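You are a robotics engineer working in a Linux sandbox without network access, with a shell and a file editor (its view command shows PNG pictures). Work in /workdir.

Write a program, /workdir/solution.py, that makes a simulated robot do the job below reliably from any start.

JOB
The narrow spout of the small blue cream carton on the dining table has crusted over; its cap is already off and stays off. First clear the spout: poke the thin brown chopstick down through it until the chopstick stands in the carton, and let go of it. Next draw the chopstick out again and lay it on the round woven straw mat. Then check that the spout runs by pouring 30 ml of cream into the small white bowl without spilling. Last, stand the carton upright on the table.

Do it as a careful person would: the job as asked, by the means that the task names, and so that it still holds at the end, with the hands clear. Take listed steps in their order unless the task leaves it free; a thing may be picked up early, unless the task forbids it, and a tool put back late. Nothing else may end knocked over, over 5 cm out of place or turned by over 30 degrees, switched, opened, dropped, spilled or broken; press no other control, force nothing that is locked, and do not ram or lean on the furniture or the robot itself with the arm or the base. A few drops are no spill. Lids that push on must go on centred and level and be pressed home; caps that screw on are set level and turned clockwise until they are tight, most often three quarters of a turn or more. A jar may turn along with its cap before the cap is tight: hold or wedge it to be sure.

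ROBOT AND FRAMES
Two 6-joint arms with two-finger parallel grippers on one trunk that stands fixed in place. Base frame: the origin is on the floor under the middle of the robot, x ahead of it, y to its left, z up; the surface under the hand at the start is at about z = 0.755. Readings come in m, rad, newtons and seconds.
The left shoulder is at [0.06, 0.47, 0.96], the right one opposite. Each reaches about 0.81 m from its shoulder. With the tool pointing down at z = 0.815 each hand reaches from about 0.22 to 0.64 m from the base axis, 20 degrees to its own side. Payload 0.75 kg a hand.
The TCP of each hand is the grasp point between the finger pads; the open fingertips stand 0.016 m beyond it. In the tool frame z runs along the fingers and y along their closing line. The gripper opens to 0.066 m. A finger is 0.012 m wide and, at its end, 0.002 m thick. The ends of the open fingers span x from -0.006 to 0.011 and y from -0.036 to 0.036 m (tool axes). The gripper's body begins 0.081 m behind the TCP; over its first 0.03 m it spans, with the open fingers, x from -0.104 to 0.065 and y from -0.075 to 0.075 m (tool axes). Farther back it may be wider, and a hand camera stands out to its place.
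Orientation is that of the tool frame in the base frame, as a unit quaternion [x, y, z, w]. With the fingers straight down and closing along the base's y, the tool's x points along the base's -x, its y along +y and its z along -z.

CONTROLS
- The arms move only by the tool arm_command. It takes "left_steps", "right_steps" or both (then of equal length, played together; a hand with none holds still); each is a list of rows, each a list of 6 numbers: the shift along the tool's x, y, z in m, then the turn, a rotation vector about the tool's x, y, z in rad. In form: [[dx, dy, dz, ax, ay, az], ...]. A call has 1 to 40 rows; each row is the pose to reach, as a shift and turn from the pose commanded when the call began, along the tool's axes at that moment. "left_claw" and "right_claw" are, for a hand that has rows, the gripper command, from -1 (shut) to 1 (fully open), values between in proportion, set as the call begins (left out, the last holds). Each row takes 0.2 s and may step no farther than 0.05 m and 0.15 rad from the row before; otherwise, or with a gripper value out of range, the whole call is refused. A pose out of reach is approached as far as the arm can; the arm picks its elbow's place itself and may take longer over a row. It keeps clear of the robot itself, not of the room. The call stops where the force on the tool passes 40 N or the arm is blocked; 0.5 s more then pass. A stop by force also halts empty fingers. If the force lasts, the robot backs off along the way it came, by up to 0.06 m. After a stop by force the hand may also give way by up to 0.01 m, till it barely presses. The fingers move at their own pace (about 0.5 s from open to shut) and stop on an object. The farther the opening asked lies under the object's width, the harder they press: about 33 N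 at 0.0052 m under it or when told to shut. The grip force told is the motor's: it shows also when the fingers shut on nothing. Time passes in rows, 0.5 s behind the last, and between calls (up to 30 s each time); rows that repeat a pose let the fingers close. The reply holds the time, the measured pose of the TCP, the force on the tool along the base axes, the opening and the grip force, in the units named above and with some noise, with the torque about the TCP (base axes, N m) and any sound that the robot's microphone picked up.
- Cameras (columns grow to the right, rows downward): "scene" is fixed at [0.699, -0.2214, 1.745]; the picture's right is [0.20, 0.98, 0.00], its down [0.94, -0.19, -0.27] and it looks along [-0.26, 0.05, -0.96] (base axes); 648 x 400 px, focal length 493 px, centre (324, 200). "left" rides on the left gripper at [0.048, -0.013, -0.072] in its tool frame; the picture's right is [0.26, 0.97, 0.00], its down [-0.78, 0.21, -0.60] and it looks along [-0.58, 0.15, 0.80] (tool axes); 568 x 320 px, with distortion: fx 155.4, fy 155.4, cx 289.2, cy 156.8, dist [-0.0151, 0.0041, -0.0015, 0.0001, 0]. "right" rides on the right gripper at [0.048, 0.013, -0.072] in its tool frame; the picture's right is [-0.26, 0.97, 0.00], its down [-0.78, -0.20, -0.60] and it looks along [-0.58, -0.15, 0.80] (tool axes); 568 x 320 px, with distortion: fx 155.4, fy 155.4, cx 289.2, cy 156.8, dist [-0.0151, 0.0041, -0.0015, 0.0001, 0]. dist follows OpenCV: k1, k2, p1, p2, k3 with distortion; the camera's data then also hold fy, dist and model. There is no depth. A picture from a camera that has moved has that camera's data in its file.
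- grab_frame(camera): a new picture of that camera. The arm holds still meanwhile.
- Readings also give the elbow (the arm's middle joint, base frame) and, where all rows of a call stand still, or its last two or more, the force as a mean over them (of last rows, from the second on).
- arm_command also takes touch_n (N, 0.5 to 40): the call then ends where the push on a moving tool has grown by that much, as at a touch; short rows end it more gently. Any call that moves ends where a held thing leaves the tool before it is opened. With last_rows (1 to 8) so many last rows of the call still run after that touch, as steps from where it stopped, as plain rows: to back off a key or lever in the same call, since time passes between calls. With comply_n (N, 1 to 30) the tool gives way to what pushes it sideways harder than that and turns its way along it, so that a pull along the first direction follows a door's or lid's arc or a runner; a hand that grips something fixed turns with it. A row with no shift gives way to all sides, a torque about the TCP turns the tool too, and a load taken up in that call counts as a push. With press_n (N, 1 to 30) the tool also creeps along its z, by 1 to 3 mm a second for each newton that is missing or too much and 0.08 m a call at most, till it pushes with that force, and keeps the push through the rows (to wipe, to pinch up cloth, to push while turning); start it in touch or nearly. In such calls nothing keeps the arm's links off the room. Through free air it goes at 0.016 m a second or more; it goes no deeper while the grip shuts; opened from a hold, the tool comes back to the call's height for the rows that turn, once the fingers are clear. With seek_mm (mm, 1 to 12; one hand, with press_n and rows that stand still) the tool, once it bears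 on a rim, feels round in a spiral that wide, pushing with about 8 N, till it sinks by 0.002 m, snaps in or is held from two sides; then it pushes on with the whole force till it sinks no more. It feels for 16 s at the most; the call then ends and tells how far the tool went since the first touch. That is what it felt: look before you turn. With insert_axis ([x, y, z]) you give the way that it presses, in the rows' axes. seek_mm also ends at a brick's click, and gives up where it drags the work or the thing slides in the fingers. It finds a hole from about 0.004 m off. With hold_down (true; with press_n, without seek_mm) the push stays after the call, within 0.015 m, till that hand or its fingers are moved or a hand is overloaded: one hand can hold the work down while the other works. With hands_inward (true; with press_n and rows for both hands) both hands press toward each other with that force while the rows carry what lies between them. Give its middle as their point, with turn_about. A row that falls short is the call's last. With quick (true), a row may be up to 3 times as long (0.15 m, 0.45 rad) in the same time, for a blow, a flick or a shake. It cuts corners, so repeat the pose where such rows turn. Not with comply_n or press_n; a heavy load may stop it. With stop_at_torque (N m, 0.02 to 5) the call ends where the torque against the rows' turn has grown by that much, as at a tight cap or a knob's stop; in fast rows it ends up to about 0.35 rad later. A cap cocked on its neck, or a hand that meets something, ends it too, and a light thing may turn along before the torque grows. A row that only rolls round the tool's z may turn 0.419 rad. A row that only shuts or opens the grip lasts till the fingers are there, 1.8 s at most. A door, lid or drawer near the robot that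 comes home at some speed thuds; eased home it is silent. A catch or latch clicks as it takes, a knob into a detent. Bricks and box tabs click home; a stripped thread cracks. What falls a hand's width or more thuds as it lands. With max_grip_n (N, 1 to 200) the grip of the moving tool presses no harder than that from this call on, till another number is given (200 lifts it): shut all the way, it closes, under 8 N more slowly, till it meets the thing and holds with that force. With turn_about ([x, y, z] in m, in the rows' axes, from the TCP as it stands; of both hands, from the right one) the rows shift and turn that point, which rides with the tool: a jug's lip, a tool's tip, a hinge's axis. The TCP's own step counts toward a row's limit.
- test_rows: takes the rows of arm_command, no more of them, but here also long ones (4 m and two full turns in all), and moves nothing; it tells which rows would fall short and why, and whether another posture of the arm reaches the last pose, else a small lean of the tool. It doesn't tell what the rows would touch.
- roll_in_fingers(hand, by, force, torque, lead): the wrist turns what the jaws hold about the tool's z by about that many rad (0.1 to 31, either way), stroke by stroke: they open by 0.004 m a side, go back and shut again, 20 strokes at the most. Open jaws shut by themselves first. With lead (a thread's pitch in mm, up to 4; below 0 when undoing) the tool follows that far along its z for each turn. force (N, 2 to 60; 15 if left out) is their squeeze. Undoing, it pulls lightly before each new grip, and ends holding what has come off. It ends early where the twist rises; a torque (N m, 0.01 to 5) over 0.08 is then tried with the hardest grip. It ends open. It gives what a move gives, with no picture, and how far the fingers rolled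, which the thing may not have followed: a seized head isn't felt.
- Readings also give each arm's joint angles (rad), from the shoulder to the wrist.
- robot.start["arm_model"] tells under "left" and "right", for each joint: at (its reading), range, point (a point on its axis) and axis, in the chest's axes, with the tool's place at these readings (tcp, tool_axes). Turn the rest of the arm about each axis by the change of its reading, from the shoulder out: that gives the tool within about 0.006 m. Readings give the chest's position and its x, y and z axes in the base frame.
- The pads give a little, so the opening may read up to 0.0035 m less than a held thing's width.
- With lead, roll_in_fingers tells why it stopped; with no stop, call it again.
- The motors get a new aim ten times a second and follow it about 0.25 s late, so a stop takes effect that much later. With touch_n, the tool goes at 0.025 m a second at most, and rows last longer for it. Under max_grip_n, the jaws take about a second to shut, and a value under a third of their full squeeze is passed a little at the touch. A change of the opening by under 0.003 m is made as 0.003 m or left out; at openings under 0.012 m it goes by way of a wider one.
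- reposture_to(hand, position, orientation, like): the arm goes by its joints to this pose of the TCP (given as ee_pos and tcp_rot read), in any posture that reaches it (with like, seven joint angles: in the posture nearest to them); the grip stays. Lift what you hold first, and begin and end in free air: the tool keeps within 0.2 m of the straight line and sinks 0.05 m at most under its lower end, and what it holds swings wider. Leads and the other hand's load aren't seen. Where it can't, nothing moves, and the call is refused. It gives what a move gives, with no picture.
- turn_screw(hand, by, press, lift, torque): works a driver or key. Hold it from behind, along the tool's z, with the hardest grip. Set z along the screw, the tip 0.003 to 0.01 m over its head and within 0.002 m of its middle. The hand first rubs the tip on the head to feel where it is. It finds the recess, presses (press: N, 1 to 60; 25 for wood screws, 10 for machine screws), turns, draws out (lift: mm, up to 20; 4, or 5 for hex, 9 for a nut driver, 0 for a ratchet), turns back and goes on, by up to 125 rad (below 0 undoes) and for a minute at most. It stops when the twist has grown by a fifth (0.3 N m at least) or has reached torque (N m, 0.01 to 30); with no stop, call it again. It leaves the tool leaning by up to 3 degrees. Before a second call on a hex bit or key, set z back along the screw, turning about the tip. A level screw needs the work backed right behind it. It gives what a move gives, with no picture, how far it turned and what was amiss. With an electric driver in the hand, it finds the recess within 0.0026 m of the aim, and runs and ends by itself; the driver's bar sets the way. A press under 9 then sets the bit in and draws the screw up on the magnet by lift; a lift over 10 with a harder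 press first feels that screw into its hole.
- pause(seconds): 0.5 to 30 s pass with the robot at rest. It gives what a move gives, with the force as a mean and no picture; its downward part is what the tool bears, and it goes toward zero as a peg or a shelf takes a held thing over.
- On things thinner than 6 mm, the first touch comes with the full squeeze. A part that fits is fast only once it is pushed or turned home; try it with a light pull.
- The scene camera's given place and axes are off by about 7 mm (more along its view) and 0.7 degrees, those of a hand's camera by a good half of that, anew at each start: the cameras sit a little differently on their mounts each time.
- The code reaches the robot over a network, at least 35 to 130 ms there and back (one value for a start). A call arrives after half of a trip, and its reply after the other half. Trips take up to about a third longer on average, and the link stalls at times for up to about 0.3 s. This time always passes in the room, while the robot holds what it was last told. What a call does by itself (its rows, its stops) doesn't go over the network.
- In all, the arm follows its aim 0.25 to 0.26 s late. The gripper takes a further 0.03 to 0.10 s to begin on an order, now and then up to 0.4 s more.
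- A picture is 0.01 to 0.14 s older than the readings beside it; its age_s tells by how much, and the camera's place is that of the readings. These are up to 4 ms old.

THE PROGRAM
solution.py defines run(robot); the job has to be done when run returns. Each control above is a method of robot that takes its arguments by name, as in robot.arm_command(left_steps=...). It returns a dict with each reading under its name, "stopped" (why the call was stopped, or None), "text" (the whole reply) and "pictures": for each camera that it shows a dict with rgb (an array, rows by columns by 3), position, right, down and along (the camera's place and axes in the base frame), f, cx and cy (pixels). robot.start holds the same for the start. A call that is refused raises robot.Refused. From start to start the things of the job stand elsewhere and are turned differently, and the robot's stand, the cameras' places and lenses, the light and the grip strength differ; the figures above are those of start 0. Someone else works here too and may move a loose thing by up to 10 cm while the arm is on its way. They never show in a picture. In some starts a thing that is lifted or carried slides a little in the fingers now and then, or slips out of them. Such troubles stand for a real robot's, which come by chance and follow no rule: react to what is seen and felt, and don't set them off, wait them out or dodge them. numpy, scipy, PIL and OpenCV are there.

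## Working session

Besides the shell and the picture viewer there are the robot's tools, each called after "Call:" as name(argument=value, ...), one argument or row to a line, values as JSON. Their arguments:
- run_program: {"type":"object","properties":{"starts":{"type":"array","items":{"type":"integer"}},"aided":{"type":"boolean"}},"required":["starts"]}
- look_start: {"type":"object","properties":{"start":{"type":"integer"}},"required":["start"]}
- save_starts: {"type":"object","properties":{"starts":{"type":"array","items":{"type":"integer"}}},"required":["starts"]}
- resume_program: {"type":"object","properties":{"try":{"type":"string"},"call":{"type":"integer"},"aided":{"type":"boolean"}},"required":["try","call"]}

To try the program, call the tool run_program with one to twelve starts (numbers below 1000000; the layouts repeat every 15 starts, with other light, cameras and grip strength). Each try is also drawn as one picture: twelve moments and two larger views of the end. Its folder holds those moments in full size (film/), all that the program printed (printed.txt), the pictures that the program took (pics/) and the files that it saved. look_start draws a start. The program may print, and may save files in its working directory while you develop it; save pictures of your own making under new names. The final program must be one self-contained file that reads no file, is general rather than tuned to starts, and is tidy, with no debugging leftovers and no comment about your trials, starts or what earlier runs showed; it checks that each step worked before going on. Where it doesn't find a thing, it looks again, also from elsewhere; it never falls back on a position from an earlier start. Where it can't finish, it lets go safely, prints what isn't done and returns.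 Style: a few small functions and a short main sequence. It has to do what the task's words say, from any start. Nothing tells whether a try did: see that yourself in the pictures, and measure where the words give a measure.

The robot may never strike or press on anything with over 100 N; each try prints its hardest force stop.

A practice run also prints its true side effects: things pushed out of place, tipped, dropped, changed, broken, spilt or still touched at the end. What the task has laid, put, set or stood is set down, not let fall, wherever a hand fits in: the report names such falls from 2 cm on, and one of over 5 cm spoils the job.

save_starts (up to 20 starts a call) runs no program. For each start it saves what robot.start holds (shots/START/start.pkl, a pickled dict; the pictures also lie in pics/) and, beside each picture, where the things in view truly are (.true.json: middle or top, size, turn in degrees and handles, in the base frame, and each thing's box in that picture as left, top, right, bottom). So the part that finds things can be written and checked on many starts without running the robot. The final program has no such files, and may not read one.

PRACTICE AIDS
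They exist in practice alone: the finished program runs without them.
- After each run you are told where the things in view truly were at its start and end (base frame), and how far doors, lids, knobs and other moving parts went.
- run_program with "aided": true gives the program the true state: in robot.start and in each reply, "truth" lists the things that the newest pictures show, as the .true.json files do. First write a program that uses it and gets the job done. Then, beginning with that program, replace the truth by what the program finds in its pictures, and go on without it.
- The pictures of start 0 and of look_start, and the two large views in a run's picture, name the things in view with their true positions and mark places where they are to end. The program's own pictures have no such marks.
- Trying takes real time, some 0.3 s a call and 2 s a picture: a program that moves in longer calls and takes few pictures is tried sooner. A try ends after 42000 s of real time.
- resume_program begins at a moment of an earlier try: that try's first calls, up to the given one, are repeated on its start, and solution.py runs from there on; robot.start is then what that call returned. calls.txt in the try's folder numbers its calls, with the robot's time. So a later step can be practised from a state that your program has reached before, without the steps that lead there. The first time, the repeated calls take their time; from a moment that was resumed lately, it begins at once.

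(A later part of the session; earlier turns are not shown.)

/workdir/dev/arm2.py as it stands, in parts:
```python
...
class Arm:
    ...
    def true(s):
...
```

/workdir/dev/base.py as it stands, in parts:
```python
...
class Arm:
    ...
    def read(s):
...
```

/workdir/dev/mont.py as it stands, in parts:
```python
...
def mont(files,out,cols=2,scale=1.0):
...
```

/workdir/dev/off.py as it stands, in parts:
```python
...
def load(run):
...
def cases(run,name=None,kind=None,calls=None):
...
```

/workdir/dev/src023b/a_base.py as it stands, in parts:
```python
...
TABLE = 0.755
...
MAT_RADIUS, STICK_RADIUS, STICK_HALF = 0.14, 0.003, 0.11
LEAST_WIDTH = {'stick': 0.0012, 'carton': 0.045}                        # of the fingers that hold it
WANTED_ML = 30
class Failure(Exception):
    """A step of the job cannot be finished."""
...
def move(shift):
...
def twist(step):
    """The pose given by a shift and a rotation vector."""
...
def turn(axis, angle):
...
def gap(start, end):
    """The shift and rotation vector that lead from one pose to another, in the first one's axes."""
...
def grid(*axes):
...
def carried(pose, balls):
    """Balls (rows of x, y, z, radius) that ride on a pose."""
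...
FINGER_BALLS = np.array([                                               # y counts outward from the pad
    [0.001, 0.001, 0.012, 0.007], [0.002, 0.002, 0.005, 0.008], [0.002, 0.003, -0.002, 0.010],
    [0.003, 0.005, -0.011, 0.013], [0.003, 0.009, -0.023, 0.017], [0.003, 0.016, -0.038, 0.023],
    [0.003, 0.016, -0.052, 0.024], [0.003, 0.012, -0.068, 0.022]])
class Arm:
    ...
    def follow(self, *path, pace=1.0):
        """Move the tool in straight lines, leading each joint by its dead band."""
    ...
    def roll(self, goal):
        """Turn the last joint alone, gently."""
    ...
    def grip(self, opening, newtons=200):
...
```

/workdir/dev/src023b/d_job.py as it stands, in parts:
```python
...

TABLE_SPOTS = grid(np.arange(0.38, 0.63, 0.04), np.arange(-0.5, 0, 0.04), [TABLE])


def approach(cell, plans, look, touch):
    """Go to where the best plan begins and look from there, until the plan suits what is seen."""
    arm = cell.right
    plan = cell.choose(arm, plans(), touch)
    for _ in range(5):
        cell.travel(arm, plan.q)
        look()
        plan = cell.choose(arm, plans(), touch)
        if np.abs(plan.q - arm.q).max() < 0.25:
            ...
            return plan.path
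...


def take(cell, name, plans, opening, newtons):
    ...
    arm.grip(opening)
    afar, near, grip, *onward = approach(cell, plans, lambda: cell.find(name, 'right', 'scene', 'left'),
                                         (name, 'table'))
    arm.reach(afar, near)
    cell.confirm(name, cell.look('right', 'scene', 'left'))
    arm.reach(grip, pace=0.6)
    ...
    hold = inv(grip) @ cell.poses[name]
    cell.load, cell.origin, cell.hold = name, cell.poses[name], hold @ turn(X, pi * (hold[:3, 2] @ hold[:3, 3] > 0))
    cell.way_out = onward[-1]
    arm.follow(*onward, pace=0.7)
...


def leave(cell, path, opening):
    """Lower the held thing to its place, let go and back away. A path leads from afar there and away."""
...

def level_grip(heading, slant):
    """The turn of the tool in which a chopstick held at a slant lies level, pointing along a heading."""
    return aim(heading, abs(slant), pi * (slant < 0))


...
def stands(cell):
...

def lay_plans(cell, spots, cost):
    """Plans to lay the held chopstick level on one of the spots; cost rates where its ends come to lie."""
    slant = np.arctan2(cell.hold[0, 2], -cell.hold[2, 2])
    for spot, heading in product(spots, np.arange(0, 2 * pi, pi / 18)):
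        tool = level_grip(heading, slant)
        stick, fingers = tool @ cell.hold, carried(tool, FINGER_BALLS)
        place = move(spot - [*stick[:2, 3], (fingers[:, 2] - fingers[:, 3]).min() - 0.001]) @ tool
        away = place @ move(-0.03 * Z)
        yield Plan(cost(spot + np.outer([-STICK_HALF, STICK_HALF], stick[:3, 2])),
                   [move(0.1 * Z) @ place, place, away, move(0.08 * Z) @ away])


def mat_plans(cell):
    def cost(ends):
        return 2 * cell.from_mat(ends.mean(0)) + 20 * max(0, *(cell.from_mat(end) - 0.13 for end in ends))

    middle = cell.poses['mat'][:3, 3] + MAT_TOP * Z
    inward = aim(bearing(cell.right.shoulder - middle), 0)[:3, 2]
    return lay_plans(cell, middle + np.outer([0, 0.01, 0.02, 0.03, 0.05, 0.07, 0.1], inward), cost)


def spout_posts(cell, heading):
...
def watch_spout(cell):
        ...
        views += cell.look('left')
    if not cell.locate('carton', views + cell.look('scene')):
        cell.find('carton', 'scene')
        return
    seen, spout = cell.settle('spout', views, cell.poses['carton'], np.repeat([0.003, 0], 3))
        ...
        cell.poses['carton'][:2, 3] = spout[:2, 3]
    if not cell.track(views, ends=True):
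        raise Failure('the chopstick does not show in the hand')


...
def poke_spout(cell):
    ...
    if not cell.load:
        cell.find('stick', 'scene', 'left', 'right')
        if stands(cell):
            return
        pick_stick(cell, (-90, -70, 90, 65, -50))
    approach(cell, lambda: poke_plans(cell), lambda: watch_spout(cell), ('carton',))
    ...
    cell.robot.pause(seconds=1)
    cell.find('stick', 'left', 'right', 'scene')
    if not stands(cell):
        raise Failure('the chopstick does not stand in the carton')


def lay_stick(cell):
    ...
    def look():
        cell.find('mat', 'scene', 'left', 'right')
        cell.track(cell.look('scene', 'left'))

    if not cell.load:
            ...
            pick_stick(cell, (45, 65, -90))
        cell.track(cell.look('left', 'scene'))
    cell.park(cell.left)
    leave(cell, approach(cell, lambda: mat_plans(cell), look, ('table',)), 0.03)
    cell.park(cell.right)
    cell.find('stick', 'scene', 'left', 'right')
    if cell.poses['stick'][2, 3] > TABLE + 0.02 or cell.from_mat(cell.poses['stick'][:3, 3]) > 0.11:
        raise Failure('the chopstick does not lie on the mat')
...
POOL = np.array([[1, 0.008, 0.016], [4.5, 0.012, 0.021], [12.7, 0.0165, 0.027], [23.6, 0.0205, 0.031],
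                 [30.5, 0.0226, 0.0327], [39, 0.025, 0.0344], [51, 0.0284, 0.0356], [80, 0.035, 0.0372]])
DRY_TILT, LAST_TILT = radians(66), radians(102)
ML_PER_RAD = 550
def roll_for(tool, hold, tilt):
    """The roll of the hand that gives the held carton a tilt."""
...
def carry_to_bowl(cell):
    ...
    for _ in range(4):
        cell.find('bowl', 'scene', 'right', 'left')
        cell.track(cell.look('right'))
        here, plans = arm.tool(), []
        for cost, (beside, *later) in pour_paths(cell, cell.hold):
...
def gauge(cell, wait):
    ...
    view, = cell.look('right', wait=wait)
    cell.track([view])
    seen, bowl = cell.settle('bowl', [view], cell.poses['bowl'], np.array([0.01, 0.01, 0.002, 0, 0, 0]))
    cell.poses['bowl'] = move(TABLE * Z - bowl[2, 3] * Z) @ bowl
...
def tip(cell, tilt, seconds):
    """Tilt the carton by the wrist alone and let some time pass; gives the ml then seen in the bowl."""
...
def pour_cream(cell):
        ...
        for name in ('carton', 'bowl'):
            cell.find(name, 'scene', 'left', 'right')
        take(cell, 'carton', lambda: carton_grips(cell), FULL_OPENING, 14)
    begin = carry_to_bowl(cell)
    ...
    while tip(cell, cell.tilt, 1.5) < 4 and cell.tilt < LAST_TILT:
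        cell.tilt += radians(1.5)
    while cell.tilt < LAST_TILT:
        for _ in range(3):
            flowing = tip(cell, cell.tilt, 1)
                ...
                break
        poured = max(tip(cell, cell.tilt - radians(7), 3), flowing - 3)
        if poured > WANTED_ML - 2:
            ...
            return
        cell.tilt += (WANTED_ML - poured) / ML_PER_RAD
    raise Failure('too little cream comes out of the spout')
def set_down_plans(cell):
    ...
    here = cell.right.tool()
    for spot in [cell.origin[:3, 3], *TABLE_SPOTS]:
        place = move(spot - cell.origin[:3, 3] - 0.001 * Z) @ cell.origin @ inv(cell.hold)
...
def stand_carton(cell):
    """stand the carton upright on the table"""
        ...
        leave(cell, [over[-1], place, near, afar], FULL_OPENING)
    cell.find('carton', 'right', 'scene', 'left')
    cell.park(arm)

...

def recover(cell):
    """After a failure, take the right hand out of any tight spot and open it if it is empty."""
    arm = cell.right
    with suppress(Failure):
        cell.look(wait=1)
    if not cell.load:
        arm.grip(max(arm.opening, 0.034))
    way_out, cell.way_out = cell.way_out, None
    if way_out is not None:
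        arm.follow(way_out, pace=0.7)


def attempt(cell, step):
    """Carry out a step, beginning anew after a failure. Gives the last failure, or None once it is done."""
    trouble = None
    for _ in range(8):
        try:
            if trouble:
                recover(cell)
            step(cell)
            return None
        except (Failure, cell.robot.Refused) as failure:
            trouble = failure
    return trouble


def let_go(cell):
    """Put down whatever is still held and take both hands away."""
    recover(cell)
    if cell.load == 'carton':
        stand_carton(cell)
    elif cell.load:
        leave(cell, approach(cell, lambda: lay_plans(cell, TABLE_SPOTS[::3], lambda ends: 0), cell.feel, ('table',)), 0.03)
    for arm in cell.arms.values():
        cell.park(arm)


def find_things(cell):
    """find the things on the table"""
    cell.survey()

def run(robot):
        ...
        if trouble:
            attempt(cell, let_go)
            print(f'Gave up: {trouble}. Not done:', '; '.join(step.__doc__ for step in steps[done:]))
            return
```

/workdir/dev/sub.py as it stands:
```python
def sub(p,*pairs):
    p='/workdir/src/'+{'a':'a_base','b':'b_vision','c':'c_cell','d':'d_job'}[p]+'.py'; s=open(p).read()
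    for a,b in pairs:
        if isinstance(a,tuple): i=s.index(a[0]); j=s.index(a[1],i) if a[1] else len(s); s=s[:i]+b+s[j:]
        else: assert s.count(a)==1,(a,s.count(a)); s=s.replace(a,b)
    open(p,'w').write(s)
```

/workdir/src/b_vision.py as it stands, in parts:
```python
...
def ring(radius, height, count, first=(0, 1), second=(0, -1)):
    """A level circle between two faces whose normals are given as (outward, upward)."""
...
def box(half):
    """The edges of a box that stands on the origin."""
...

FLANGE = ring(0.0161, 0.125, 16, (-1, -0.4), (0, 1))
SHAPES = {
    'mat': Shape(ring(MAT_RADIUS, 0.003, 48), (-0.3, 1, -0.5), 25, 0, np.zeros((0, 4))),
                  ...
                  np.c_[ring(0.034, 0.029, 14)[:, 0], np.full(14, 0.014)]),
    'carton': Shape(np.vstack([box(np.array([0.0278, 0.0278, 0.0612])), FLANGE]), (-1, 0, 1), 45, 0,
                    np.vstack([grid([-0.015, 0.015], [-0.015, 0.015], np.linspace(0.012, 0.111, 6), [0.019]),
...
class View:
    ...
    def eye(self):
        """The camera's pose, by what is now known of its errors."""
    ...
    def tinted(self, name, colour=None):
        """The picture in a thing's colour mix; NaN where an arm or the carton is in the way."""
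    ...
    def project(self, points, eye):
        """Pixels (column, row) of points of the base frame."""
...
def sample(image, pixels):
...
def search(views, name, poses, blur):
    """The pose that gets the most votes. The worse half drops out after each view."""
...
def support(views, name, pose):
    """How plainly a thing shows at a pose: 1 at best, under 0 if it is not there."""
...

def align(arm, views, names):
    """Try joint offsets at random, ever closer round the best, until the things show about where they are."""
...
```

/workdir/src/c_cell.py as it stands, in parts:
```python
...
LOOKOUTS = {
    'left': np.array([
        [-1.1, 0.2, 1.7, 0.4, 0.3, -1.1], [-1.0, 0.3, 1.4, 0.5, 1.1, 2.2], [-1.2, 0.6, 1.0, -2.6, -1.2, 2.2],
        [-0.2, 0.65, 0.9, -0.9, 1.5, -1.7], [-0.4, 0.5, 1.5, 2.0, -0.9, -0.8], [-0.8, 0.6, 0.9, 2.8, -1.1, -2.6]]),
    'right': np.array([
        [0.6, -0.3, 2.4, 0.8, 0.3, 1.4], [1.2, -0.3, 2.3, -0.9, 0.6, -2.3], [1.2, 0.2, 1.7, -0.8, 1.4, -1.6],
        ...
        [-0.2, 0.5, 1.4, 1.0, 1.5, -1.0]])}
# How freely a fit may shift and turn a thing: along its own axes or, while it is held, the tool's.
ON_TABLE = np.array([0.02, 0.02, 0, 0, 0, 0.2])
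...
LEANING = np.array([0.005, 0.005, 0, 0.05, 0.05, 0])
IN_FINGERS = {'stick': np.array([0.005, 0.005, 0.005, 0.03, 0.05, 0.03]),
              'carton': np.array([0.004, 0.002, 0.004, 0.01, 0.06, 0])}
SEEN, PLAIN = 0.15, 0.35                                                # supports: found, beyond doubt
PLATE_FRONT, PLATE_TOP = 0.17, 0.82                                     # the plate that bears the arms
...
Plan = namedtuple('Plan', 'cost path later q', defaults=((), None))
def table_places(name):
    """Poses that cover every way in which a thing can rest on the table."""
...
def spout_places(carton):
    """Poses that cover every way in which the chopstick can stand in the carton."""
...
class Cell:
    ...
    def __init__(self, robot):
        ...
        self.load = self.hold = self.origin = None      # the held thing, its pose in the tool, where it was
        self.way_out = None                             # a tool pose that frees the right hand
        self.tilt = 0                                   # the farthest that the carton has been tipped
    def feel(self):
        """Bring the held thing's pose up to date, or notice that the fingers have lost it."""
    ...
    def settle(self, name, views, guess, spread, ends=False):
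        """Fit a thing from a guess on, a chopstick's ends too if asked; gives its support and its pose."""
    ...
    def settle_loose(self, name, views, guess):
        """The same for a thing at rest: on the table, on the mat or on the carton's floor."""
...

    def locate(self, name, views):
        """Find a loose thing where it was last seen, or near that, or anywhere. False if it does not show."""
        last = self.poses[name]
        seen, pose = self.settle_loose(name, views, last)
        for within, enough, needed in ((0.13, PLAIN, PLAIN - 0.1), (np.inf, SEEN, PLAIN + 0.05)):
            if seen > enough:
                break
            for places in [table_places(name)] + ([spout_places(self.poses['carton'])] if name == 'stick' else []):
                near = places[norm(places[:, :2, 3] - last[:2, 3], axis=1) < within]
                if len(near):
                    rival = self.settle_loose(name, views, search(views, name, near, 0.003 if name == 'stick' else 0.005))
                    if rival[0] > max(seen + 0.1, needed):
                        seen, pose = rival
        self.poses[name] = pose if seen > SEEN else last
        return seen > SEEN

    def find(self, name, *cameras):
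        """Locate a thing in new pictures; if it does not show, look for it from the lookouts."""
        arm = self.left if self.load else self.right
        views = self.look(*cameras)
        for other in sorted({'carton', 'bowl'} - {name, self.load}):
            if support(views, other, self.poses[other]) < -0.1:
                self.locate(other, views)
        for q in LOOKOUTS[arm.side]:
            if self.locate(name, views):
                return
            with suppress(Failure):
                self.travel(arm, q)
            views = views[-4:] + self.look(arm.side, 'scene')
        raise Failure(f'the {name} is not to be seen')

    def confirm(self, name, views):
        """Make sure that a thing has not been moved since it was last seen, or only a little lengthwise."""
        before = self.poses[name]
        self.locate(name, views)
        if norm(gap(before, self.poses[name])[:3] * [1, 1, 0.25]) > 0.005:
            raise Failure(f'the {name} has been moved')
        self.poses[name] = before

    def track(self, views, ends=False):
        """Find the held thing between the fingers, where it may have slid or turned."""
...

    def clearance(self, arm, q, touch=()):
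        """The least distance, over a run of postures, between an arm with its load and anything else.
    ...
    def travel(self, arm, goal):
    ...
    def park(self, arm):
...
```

```bash
cd /workdir/dev && export OMP_NUM_THREADS=1 OPENBLAS_NUM_THREADS=1
cat > v16.py <<'E'
from off import *
from multiprocessing import Pool
def one(run):
    rows=[]
    for c,cell,V in cases(run,'carton','track'):
        if c['truth']['heavy cream carton']['tilt']<50: continue
        view=V[0]; seen,bowl=cell.settle('bowl',[view],cell.poses['bowl'],np.array([0.01,0.01,0.002,0,0,0]))
        volumes, spokes = np.arange(2, 80, 0.25), ring(1, 0, 72)[:, 0]
        heights, radii = (np.interp(volumes, POOL[:, 0], column)[:, None, None] for column in POOL.T[1:])
        image = view.tinted('bowl', (0.33, 0.33, 0.33))
        inside, outside = (sample(image, view.project(bowl[:3, 3] + heights * Z + (radii + step) * spokes, view.eye())) for step in (-0.0006, 0.0006))
        edge = np.nansum(np.clip(inside - outside, -8, 8), 1) / (np.isfinite(inside - outside).sum(1) + 10)
        edge = gaussian_filter1d(edge, 3)
        px=view.project(bowl[:3,3]+.03*Z,view.eye())
        rows.append(dict(call=c['call'],ml=volumes[edge.argmax()],e=edge.max(),seen=seen,bright=np.nanmedian(inside[:120]),edge=edge,
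           crop=cv2.getRectSubPix(np.clip(view.rgb[...,::-1],0,255).astype(np.uint8),(220,200),tuple(map(float,px)))))
    return run,rows
if __name__=='__main__':
    with Pool(2) as p: R=p.map(one,sorted(glob.glob('/workdir/runs/02[13]_*')))
    pickle.dump(R,open('gauge.pkl','wb'))
    for run,rows in R:
        if rows: print(run[-11:],'bright %.0f-%.0f seen %.2f dry max %.1f |'%(min(r['bright'] for r in rows),max(r['bright'] for r in rows),min(r['seen'] for r in rows),max(r['e'] for r in rows[:9])),' '.join('%.0f(%.1f)'%(r['ml'],r['e']) for r in rows[11:]))
E
python v16.py
```

```text
021_start32 bright 157-221 seen 0.67 dry max 1.6 | 26(-0.2) 76(-0.3) 8(0.4) 6(2.4) 5(2.6) 7(4.1) 8(4.0) 10(5.2) 16(6.3) 25(5.9) 24(6.5) 31(5.6) 30(6.2) 30(5.3)
021_start33 bright 145-207 seen 0.54 dry max 0.1 | 26(-0.2) 25(-0.4) 2(3.0) 24(0.9) 4(2.1) 11(3.3) 16(4.8) 18(3.1) 19(4.1) 30(6.0) 28(5.2)
021_start34 bright 201-252 seen 0.70 dry max 1.2 | 10(0.0) 18(0.4) 6(2.5) 6(4.7) 7(3.4) 8(2.3) 10(3.4) 17(4.9) 22(6.8) 20(6.7) 30(6.8) 27(6.5) 33(6.4) 32(6.6) 32(6.0)
021_start35 bright 186-239 seen 0.48 dry max 0.0 | 27(-0.4) 28(-0.7) 2(2.3) 4(1.0) 10(3.3) 11(3.7) 12(4.8) 12(4.1) 22(4.5) 27(5.0) 24(5.3) 31(5.1) 25(5.7) 35(5.0) 32(5.7) 29(4.7)
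021_start36 bright 164-233 seen 0.57 dry max 1.8 | 80(0.2) 27(0.3) 80(0.0) 6(1.2) 5(4.0) 7(4.2) 10(4.3) 11(3.9) 19(6.2) 26(5.4) 23(6.2) 32(6.3) 31(6.1) 30(6.0)
021_start37 bright 172-247 seen 0.68 dry max 0.4 | 27(0.2) 26(0.2) 4(2.1) 2(3.4) 8(2.7) 11(3.6) 11(4.4) 14(4.3) 24(6.3) 27(6.7) 25(6.4) 30(6.5) 29(6.7) 27(5.8) 32(6.3) 32(6.2)
021_start39 bright 188-244 seen 0.68 dry max 0.1 | 28(-0.1) 29(-0.1) 28(-0.5) 2(1.0) 2(3.2) 5(3.4) 8(3.0) 10(4.4) 11(4.0) 20(4.2) 25(6.7) 23(5.8) 32(7.0) 31(5.5) 31(4.7)
021_start40 bright 164-211 seen 0.66 dry max 0.1 | 25(-0.1) 25(-0.2) 24(-0.3) 2(2.7) 2(2.1) 8(2.9) 10(4.4) 11(4.2) 14(3.6) 24(5.8) 28(6.6) 25(6.6) 30(6.3) 26(6.5) 32(6.4) 30(6.5) 30(5.8)
023_start32 bright 160-218 seen 0.68 dry max 1.3 | 70(-0.2) 79(-0.4) 9(-0.2) 3(1.4) 4(2.4) 10(4.1) 12(4.4) 18(5.0) 22(4.6) 32(6.0) 32(6.0)
023_start35 bright 177-250 seen 0.59 dry max -0.0 | 27(-0.4) 28(-0.6) 2(0.8) 2(3.7) 6(3.9) 8(4.4) 9(3.7) 10(5.2) 19(3.9) 24(5.5) 24(4.3) 30(6.5) 29(5.1) 26(4.9)
023_start41 bright 166-234 seen 0.36 dry max 0.0 | 28(-0.3) 26(-0.4) 28(-0.4) 2(1.5) 6(2.6) 10(3.0) 11(3.0) 16(3.2) 18(4.9) 27(3.7) 24(6.5) 30(4.0) 27(6.8) 26(3.1) 28(6.8) 34(3.0) 34(6.3) 32(5.7)
023_start42 bright 172-236 seen 0.66 dry max 0.3 | 28(-0.3) 26(-0.2) 3(1.7) 3(1.2) 10(4.5) 12(4.1) 16(6.6) 16(5.4) 25(5.0) 31(6.8) 28(5.8) 28(5.8)
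023_start43 bright 156-228 seen 0.45 dry max 0.1 | 26(-0.2) 28(-0.1) 3(1.6) 2(1.9) 6(4.4) 10(3.6) 11(4.0) 12(3.7) 22(4.6) 29(6.6) 25(5.8) 31(6.8) 27(6.4) 32(6.3) 30(6.4) 30(6.1)
023_start44 bright 156-218 seen 0.28 dry max -0.2 | 26(-0.8) 30(-0.7) 25(-0.8) 3(-0.4) 3(1.3) 7(3.7) 10(3.1) 10(2.5) 12(2.7) 19(4.6) 26(4.2) 20(3.3) 30(2.8) 29(5.7) 26(5.6)
023_start46 bright 202-251 seen 0.60 dry max 2.2 | 2(3.0) 4(2.3) 10(3.0) 18(2.3) 16(4.8) 25(5.5) 30(4.1) 30(5.9)
023_start47 bright 182-242 seen 0.68 dry max 1.4 | 49(-0.2) 51(-0.3) 6(3.3) 6(2.3) 6(3.3) 7(3.4) 7(5.6) 8(3.0) 10(3.9) 11(4.0) 22(5.4) 25(6.1) 24(5.7) 33(6.2) 31(6.3) 31(5.8)
023_start48 bright 153-220 seen 0.49 dry max 0.2 | 27(-0.6) 12(-0.6) 27(-0.7) 3(2.1) 8(3.1) 4(3.0) 4(3.4) 7(5.1) 12(4.9) 19(6.8) 16(6.7) 27(7.0) 26(6.8) 36(6.8) 36(6.4) 35(5.8)
023_start49 bright 166-237 seen 0.70 dry max 1.4 | 13(-0.3) 12(-0.3) 13(0.0) 4(1.6) 4(3.6) 6(3.4) 8(3.7) 10(4.7) 16(4.6) 24(6.6) 22(6.1) 28(6.8) 24(6.7) 31(6.7) 29(6.7) 29(6.2)
023_start53 bright 192-248 seen 0.54 dry max 2.5 | 9(0.7) 14(0.6) 17(0.9) 2(2.5) 6(4.6) 7(4.8) 9(5.2) 10(3.7) 16(5.4) 22(6.4) 22(3.8) 32(5.6) 30(6.6) 30(6.2)
```

```bash
cd /workdir/runs; for s in 023_start48 023_start44 023_start35 021_start35 021_start34; do echo $s; grep " tip " $s/verbose.txt | tail -11 | awk '{printf "%s/%s:%s  ", $4,$6,$8} END {print ""}'; done; cd ../dev; python - <<'E'
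import pickle,cv2,numpy as np
from mont import mont
R=dict(pickle.load(open('gauge.pkl','rb'))); ims=[]
for k in ('023_start48','023_start44','023_start46','023_start41'):
    rows=R['/workdir/runs/'+k][-7:]
    for r in rows:
        im=np.clip((r['crop'].astype(float)-120)*1.85,0,255).astype(np.uint8); im=cv2.resize(im,None,fx=1.2,fy=1.2)
        cv2.putText(im,'%s %d %.0f(%.1f)'%(k[-2:],r['call'],r['ml'],r['e']),(3,14),0,.5,(0,0,255),2); ims.append(im)
mont(ims,'/workdir/m.png',7)
E
```

```text
023_start48
88.5/88.4:4.0  88.5/88.4:4.5  88.5/88.7:6.8  81.5/82.0:11.8  90.4/90.0:18.8  83.4/83.8:16.0  91.9/91.4:27.2  84.9/85.0:25.5  92.3/92.3:36.0  85.3/85.8:36.0  66.0/65.5:35.5  
023_start44
88.5/88.3:0.0  90.0/90.0:7.2  90.0/90.0:9.8  90.0/90.0:0.0  90.0/89.9:12.5  83.0/82.9:19.2  91.1/91.0:25.5  84.1/84.4:19.5  91.9/91.2:29.8  84.9/84.6:29.0  66.0/65.8:26.5  
023_start35
87.0/87.3:2.0  88.5/88.2:5.5  88.5/88.3:7.5  88.5/88.2:9.0  88.5/88.8:10.5  81.5/81.6:18.8  89.7/89.6:24.5  82.7/82.7:23.5  90.3/90.2:30.2  83.3/83.2:28.8  66.0/65.9:26.0  
021_start35
88.5/88.9:10.8  88.5/88.4:11.2  88.5/88.3:11.5  81.5/81.6:21.0  89.4/89.1:26.0  82.4/82.7:23.2  90.1/89.7:29.5  83.1/83.4:24.2  90.5/90.3:34.0  83.5/83.8:30.5  66.0/65.5:28.0  
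021_start34
87.0/87.2:7.0  87.0/87.2:0.0  87.0/87.1:9.0  80.0/80.2:16.2  88.4/88.1:21.2  81.4/81.6:18.8  89.6/89.3:28.8  82.6/82.9:26.5  90.0/89.5:31.8  83.0/83.3:30.5  66.0/66.1:31.2  
```

View /workdir/m.png

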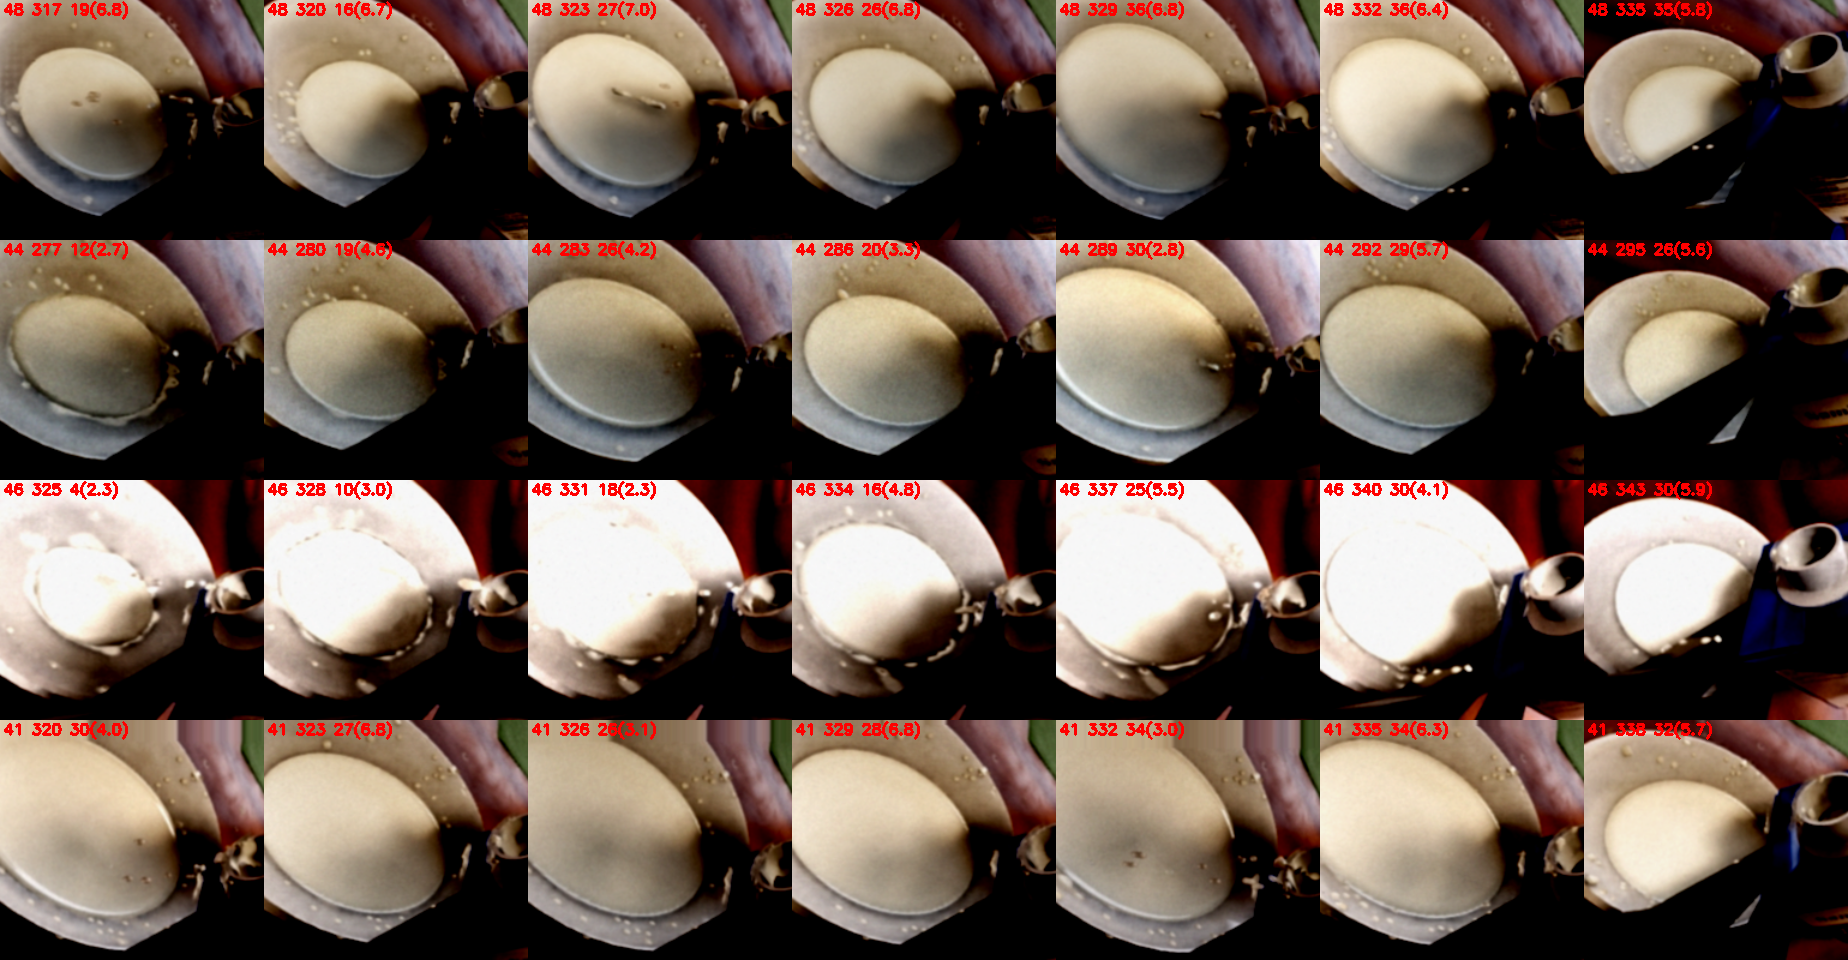

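```bash
cd /workdir && python - <<'E'
import json
for s in range(15):
    J=json.load(open(f'shots/{s}/pics/000_scene.true.json')); T={t['name']:t for t in J['things']}
    if s==0: print(list(J), [(k,t['centre'],t['size']) for k,t in T.items()])
    g=lambda k: ' '.join('%.2f'%x for x in T[k]['centre'][:2]) if k in T else '-'
    tb=[t for k,t in T.items() if 'table' in k]
    print(s,'stick',g('chopstick'),T['chopstick']['yaw'],'carton',g('heavy cream carton'),'bowl',g('ramekin'),'mat',g('woven place mat'),'cap',g('lid'),[(t['centre'],t['size'],t.get('yaw')) for t in tb])
E
cd dev; python v5.py 023 2>&1 | tail -12; grep -n -i "table" ../runs/023_start46/printed.txt | head
```

```text
023_start32 []
023_start35 []
023_start41 []
023_start42 []
023_start43 []
023_start44 []
023_start45 []
023_start46 []
023_start47 ['chopstick call 77 by [-0.054 -0.025  0.   ] yaw 167.0->167.0 tcp dist 0.09']
023_start48 ['chopstick call 77 by [-0.025  0.053  0.   ] yaw 158.0->159.0 tcp dist 0.08']
023_start49 []
023_start53 ['chopstick call 77 by [-0.045 -0.076  0.   ] yaw -5.0->-5.0 tcp dist 0.09']Traceback (most recent call last):
  File "<stdin>", line 4, in <module>
KeyError: 'centre'
```

```bash
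cd /workdir && python - <<'E'
import json
for s in range(15):
    J=json.load(open(f'shots/{s}/pics/000_scene.true.json')); T={t['name']:t for t in J['things']}
    if s==0: print(list(J)); [print('  ',t) for t in T.values()]
    g=lambda k: ' '.join('%.2f'%x for x in T[k]['centre'][:2]) if k in T else '-'
    tb=[{k:v for k,v in t.items() if k not in('name','box')} for k,t in T.items() if 'table' in k]
    print(s,'stick',g('chopstick'),T['chopstick']['yaw'],'carton',g('heavy cream carton'),'bowl',g('ramekin'),'mat',g('woven place mat'),'cap',g('lid'),tb)
E
```

```text
['time_s', 'things']
   {'name': 'chopstick', 'centre': [0.433, -0.293, 0.758], 'size': [0.006, 0.22, 0.006], 'yaw': 137.0, 'tilt': 0, 'foot_top_z': [0.755, 0.761], 'box': [218, 185, 309, 241]}
   {'name': 'woven place mat', 'centre': [0.505, 0.043, 0.757], 'size': [0.28, 0.28, 0.004], 'yaw': -36.0, 'tilt': 0, 'foot_top_z': [0.755, 0.759], 'box': [363, 150, 499, 282]}
   {'name': 'heavy cream carton', 'centre': [0.531, -0.181, 0.821], 'size': [0.057, 0.057, 0.133], 'yaw': 91.0, 'tilt': 0, 'foot_top_z': [0.755, 0.888], 'box': [309, 219, 346, 263]}
   {'name': 'ramekin', 'centre': [0.636, -0.379, 0.776], 'size': [0.09, 0.086, 0.041], 'yaw': -65.0, 'tilt': 0, 'foot_top_z': [0.755, 0.796], 'box': [210, 295, 258, 345]}
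   {'name': 'dining table', 'top': [0.6, -0.15, 0.755], 'size': [1.24, 0.38], 'yaw': 90.0}
   {'name': 'lid', 'centre': [0.55, -0.42, 0.76], 'size': [0.027, 0.027, 0.011], 'yaw': 90.0, 'tilt': 0, 'foot_top_z': [0.755, 0.766], 'box': [203, 274, 217, 288]}
0 stick 0.43 -0.29 137.0 carton 0.53 -0.18 bowl 0.64 -0.38 mat 0.51 0.04 cap 0.55 -0.42 [{'top': [0.6, -0.15, 0.755], 'size': [1.24, 0.38], 'yaw': 90.0}]
1 stick 0.42 -0.24 -177.0 carton 0.63 -0.09 bowl 0.63 -0.24 mat 0.55 0.14 cap 0.50 -0.42 [{'top': [0.55, -0.15, 0.755], 'size': [1.24, 0.38], 'yaw': 90.0}]
2 stick 0.44 -0.34 167.0 carton 0.38 -0.18 bowl 0.61 -0.29 mat 0.55 0.17 cap 0.50 -0.42 [{'top': [0.55, -0.15, 0.755], 'size': [1.24, 0.38], 'yaw': 90.0}]
3 stick 0.43 -0.32 159.0 carton 0.41 -0.11 bowl 0.61 -0.32 mat 0.52 0.10 cap 0.50 -0.42 [{'top': [0.55, -0.15, 0.755], 'size': [1.24, 0.38], 'yaw': 90.0}]
4 stick 0.44 -0.21 70.0 carton 0.66 -0.18 bowl 0.44 -0.33 mat 0.58 0.13 cap 0.55 -0.42 [{'top': [0.6, -0.15, 0.755], 'size': [1.24, 0.38], 'yaw': 90.0}]
5 stick 0.43 -0.36 101.0 carton 0.63 -0.14 bowl 0.57 -0.24 mat 0.54 0.16 cap 0.50 -0.42 [{'top': [0.55, -0.15, 0.755], 'size': [1.24, 0.38], 'yaw': 90.0}]
6 stick 0.36 -0.30 173.0 carton 0.49 -0.23 bowl 0.66 -0.30 mat 0.48 0.02 cap 0.50 -0.47 [{'top': [0.55, -0.2, 0.755], 'size': [1.24, 0.38], 'yaw': 90.0}]
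7 stick 0.45 -0.23 -108.0 carton 0.44 -0.13 bowl 0.40 -0.35 mat 0.57 0.18 cap 0.50 -0.42 [{'top': [0.55, -0.15, 0.755], 'size': [1.24, 0.38], 'yaw': 90.0}]
8 stick 0.40 -0.22 -5.0 carton 0.45 -0.14 bowl 0.64 -0.26 mat 0.49 0.06 cap 0.50 -0.37 [{'top': [0.55, -0.1, 0.755], 'size': [1.24, 0.38], 'yaw': 90.0}]
9 stick 0.38 -0.34 42.0 carton 0.55 -0.18 bowl 0.61 -0.31 mat 0.55 0.10 cap 0.50 -0.42 []
10 stick 0.34 -0.36 23.0 carton 0.47 -0.22 bowl 0.52 -0.37 mat 0.55 0.07 cap 0.45 -0.47 [{'top': [0.5, -0.2, 0.755], 'size': [1.24, 0.38], 'yaw': 90.0}]
11 stick 0.36 -0.27 -27.0 carton 0.53 -0.15 bowl 0.65 -0.30 mat 0.56 0.14 cap 0.50 -0.42 []
12 stick 0.42 -0.19 163.0 carton 0.55 -0.24 bowl 0.69 -0.21 mat 0.55 0.18 cap 0.55 -0.37 [{'top': [0.6, -0.1, 0.755], 'size': [1.24, 0.38], 'yaw': 90.0}]
13 stick 0.46 -0.33 -25.0 carton 0.60 -0.09 bowl 0.71 -0.21 mat 0.58 0.21 cap 0.60 -0.42 [{'top': [0.65, -0.15, 0.755], 'size': [1.24, 0.38], 'yaw': 90.0}]
14 stick 0.48 -0.31 -178.0 carton 0.55 -0.17 bowl 0.65 -0.19 mat 0.63 0.09 cap 0.55 -0.42 [{'top': [0.6, -0.15, 0.755], 'size': [1.24, 0.38], 'yaw': 90.0}]
```

```bash
cd /workdir/dev && export OMP_NUM_THREADS=1 OPENBLAS_NUM_THREADS=1 && python - <<'E'
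exec(open('sub.py').read())
sub('a',("LEAST_WIDTH = {'stick': 0.0012, 'carton': 0.045}                        #","LEAST_WIDTH = {'stick': 0.0007, 'carton': 0.045}                        #"))
sub('b',
("FLANGE = ring(0.0161, 0.125, 16, (-1, -0.4), (0, 1))\n",
'''CARTON_HALF = np.array([0.0278, 0.0278, 0.0612])
CARTON_SKIN = np.array([(CARTON_HALF * (Z + normal + u * along + v * np.cross(normal, along)), normal)
                        for normal, along in ((X, Z), (-X, Z), (Y, Z), (-Y, Z), (Z, X))
                        for u, v in grid(np.linspace(-0.9, 0.9, 37), np.linspace(-0.85, 0.85, 17))])
FLANGE = ring(0.0161, 0.125, 16, (-1, -0.4), (0, 1))
'''),
("box(np.array([0.0278, 0.0278, 0.0612]))","box(CARTON_HALF)"),
("def align(arm,",'''def likeness(first, pose, view, poses):
    """How well the carton's print, as it showed at a pose in a first view, matches a view at each of the poses."""
    def shades(view, poses):
        spots = points @ poses[:, :3, :3].swapaxes(1, 2) + poses[:, None, :3, 3]
        values = sample(np.log(np.maximum(view.rgb[..., 0], 0) + 30), view.project(spots, view.eye()))
        values = np.nan_to_num(values - np.nanmean(values, 1, keepdims=True))
        return values / norm(values, axis=1, keepdims=True)

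    points, normals = CARTON_SKIN.swapaxes(0, 1)
    points = points[(((inv(pose) @ first.eye())[:3, 3] - points) * normals).sum(1) > 0]
    return shades(view, poses) @ shades(first, pose[None])[0]


def align(arm,'''))
sub('c',
(("IN_FINGERS = {","SEEN, PLAIN"),"IN_FINGERS = np.array([0.005, 0.005, 0.005, 0.03, 0.05, 0.03])\n"),
("SEEN, PLAIN = 0.15, 0.35                                                # supports: found, beyond doubt",
 "GONE, SEEN, PLAIN = -0.1, 0.15, 0.35                                    # supports: not there, found, beyond doubt"),
("        self.way_out = None  ","        self.grasp_view = None                          # the hand camera's picture of it there\n        self.way_out = None  "),
(("    def locate(self","    def clearance(self"),'''    def locate(self, name, views):
        """Find a loose thing where it was last seen, or near that, or anywhere; gives its support."""
        last = self.poses[name]
        seen, pose = self.settle_loose(name, views, last)
        for within, enough, needed in ((0.13, PLAIN, PLAIN - 0.1), (np.inf, SEEN, PLAIN + 0.05)):
            if seen > enough:
                break
            for places in [table_places(name)] + ([spout_places(self.poses['carton'])] if name == 'stick' else []):
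                near = places[norm(places[:, :2, 3] - last[:2, 3], axis=1) < within]
                if len(near):
                    guess = search(views, name, near, 0.003 if name == 'stick' else 0.005)
                    rival = self.settle_loose(name, views, guess)
                    if rival[0] > max(seen + 0.1, needed):
                        seen, pose = rival
        self.poses[name] = pose if seen > SEEN else last
        return seen

    def find(self, name):
        """Locate a thing in new pictures, and on from the lookouts until it shows twice in one place."""
        arm = self.left if self.load else self.right
        views = self.look(*CAMERAS)
        for other in sorted({'carton', 'bowl'} - {name, self.load}):
            if support(views, other, self.poses[other]) < GONE:
                self.locate(other, views)
        for tried, q in enumerate(LOOKOUTS[arm.side]):
            last = self.poses[name]
            if self.locate(name, views) > SEEN and norm(gap(last, self.poses[name])[:3]) < 0.012:
                if tried:
                    self.park(arm)
                return
            with suppress(Failure):
                self.travel(arm, q)
            views = views[-4:] + self.look(arm.side, 'scene')
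        raise Failure(f'the {name} is not to be seen')

    def confirm(self, name):
        """Make sure that a thing has not been moved since it was last seen, or only a little lengthwise."""
        before = self.poses[name]
        seen = self.locate(name, self.look(*CAMERAS))
        if seen < GONE or norm(gap(before, self.poses[name])[:3] * [1, 1, 0.25]) > 0.005:
            raise Failure(f'the {name} has been moved')
        self.poses[name] = before

    def track_stick(self, views, ends=False):
        """Find the chopstick between the fingers, where it may have slid or turned; gives its support."""
        tool = self.right.tool()
        seen, pose = self.settle('stick', views, tool @ self.hold, IN_FINGERS, ends)
        pivots = twist(grid([0], [-0.003, 0, 0.003], [0.006, 0.01, 0.014], [0], np.arange(-1.7, 1.7, 0.01), [0]))
        guess = search(views, 'stick', tool @ pivots @ move(-0.01 * Z) @ self.hold, 0.003)
        rival = self.settle('stick', views, guess, IN_FINGERS, ends)
        if rival[0] > max(seen + 0.1, PLAIN):
            seen, pose = rival
        if seen > SEEN:
            self.hold = inv(tool) @ pose
        self.feel()
        return seen

    def track_carton(self):
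        """Measure how far the upright carton has slid or turned between the fingers."""
        view, = self.look('right')
        hold, steps = self.hold, np.arange(-4, 5)
        for shift, angle in ((0.003, 0.05), (0.001, 0.02), (0.0004, 0.008)):
            holds = twist(grid(shift * steps, [0], shift * steps, [0], angle * np.arange(-6, 7), [0])) @ hold
            match = likeness(self.grasp_view, self.origin, view, self.right.tool() @ holds)
            hold = holds[match.argmax()]
        if match.max() > 0.55:
            self.hold = hold
        self.feel()

'''),
("# How freely a fit","CAMERAS = 'scene', 'left', 'right'\n# How freely a fit"),
)
sub('d',
(("TABLE_SPOTS = ","def approach"),'''def table_spots(cell):
    """Spots before the right arm that lie as far ahead as some part of the mat, and so on the table."""
    return grid(cell.poses['mat'][0, 3] + np.arange(-0.1, 0.07, 0.04), np.arange(-0.5, 0, 0.04), [TABLE])


'''),
("""lambda: cell.find(name, 'right', 'scene', 'left'),
                                         (name, 'table'))""","lambda: cell.find(name), (name, 'table'))"),
("cell.confirm(name, cell.look('right', 'scene', 'left'))","cell.confirm(name)"),
("""    cell.load, cell.origin, cell.hold = name, cell.poses[name], hold @ turn(X, pi * (hold[:3, 2] @ hold[:3, 3] > 0))
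""","""    cell.grasp_view, = cell.look('right')
    cell.load, cell.hold = name, hold @ turn(X, pi * (hold[:3, 2] @ hold[:3, 3] > 0))
    cell.origin = arm.tool() @ cell.hold
"""),
(("def lay_plans","def mat_plans"),'''def lay_plans(cell, spots, cost):
    """Plans to lay the held chopstick level on one of the spots; cost rates where its ends come to lie.
    One that has sagged too far for that lands on its tip and turns back in the fingers."""
    held = np.arctan2(cell.hold[0, 2], -cell.hold[2, 2])
    slant = held if abs(held) > LEAST_SLANT else LEAST_SLANT
    hold, height = turn(Y, held - slant) @ cell.hold, 0.1 + 0.2 * np.sin(slant - held)
    for spot, heading in product(spots, np.arange(0, 2 * pi, pi / 18)):
        tool = level_grip(heading, slant)
        stick, fingers = tool @ hold, carried(tool, FINGER_BALLS)
        place = move(spot - [*stick[:2, 3], (fingers[:, 2] - fingers[:, 3]).min() - 0.001]) @ tool
        away = place @ move(-0.03 * Z)
        yield Plan(cost(spot + np.outer([-STICK_HALF, STICK_HALF], stick[:3, 2])),
                   [move(height * Z) @ place, place, away, move(0.08 * Z) @ away])


def table_plans(cell):
    front = cell.poses['mat'][0, 3] - 0.11
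    return lay_plans(cell, table_spots(cell)[::2], lambda ends: 20 * max(0, front - ends[:, 0].min()))


'''),
("\ndef level_grip","LEAST_SLANT = radians(37)\n\n\ndef level_grip"),
("""    if not cell.locate('carton', views + cell.look('scene')):
        cell.find('carton', 'scene')
""","""    if cell.locate('carton', views + cell.look('scene')) < SEEN:
        cell.find('carton')
"""),
("if not cell.track(views, ends=True):","if cell.track_stick(views, ends=True) < SEEN:"),
("""        cell.find('stick', 'scene', 'left', 'right')
        if stands(cell):
            return
""","""        cell.find('stick')
        if stands(cell):
            return
"""),
("    cell.find('stick', 'left', 'right', 'scene')\n","    cell.find('stick')\n"),
("""        cell.find('mat', 'scene', 'left', 'right')
        cell.track(cell.look('scene', 'left'))
""","""        cell.find('mat')
        cell.track_stick(cell.look('scene', 'left'))
"""),
("""        cell.find('stick', 'scene', 'left', 'right')
        if stands(cell):
            take""","""        cell.find('stick')
        if stands(cell):
            take"""),
("        cell.track(cell.look('left', 'scene'))\n","        cell.track_stick(cell.look('scene', 'left'))\n"),
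("    cell.park(cell.right)\n    cell.find('stick', 'scene', 'left', 'right')\n","    cell.park(cell.right)\n    cell.find('stick')\n"),
("""        cell.find('bowl', 'scene', 'right', 'left')
        cell.track(cell.look('right'))
""","""        cell.find('bowl')
        cell.track_carton()
"""),
("    cell.track([view])\n",""),
("""    arm = cell.right
    arm.roll(arm.q[5] + roll_for(arm.tool(), cell.hold, tilt))
""","""    arm = cell.right
    ahead = roll_for(arm.tool(), cell.hold, tilt)
    if ahead < -0.07:                                                   # take up the joint's play short of the aim
        arm.roll(arm.q[5] + ahead + 0.03)
    arm.roll(arm.q[5] + roll_for(arm.tool(), cell.hold, tilt))
"""),
("            cell.find(name, 'scene', 'left', 'right')\n","            cell.find(name)\n"),
("""    while cell.tilt < LAST_TILT:
        for _ in range(3):""","""    poured = 0
    while cell.tilt < LAST_TILT:
        for _ in range(3):"""),
("poured = max(tip(","poured = max(poured, tip("),
("cell.tilt += (WANTED_ML - poured) / ML_PER_RAD","cell.tilt += min((WANTED_ML - poured) / ML_PER_RAD, TILT_STEP)"),
("cell.tilt += radians(1.5)","cell.tilt += TILT_STEP"),
("DRY_TILT, LAST_TILT = radians(66), radians(102)","DRY_TILT, LAST_TILT, TILT_STEP = radians(66), radians(102), radians(1.5)"),
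("*TABLE_SPOTS]","*table_spots(cell)]"),
("            cell.track(cell.look('right'))\n","            cell.track_carton()\n"),
("    cell.find('carton', 'right', 'scene', 'left')\n","    cell.find('carton')\n"),
(("def recover","def find_things"),'''def recover(cell):
    """After a failure, take the right hand out of any tight spot and, if it is empty, out of the cameras' way."""
    arm = cell.right
    with suppress(Failure):
        cell.look(wait=1)
    if not cell.load:
        arm.grip(max(arm.opening, 0.034))
    way_out, cell.way_out = cell.way_out, None
    if way_out is not None:
        arm.follow(way_out, pace=0.7)
    for idle in [cell.left] if cell.load else [cell.left, arm]:
        with suppress(Failure):
            cell.park(idle)


def let_go(cell):
    """Put down whatever is still held and take both hands away."""
    if cell.load == 'carton':
        stand_carton(cell)
    elif cell.load:
        leave(cell, approach(cell, lambda: table_plans(cell), cell.feel, ('table',)), 0.03)
    for arm in cell.arms.values():
        cell.park(arm)


def attempt(cell, step):
    """Carry out a step, beginning anew after a failure, and now and then with empty hands.
    Gives the last failure, or None once the step is done."""
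    trouble = None
    for failures in range(9):
        try:
            if failures:
                recover(cell)
            if failures in (3, 6):
                let_go(cell)
            step(cell)
            return None
        except (Failure, cell.robot.Refused) as failure:
            trouble = failure
    return trouble


'''),
("            attempt(cell, let_go)\n","            attempt(cell, recover)\n            attempt(cell, let_go)\n"),
)
E
grep -n "cell.track(\|TABLE_SPOTS\|find('[a-z]*'," ../src/*.py; grep -n "roll_for" -A4 ../src/d_job.py | head -12
```

```text
249:def roll_for(tool, hold, tilt):
250-    """The roll of the hand that gives the held carton a tilt."""
251-    rolls = np.linspace(0.9, -0.9, 91)
252-    return np.interp(tilt, np.arccos((tool @ turn(Z, rolls) @ hold)[:, 2, 2]), rolls)
253-
--
264:        tipped = level @ turn(Z, roll_for(level, hold, [DRY_TILT, LAST_TILT]))
265-        yield abs(aside) / 400 + abs(swerve) / 300, [beside, *tipped]
266-
267-
268-def carton_grips(cell):
--
```

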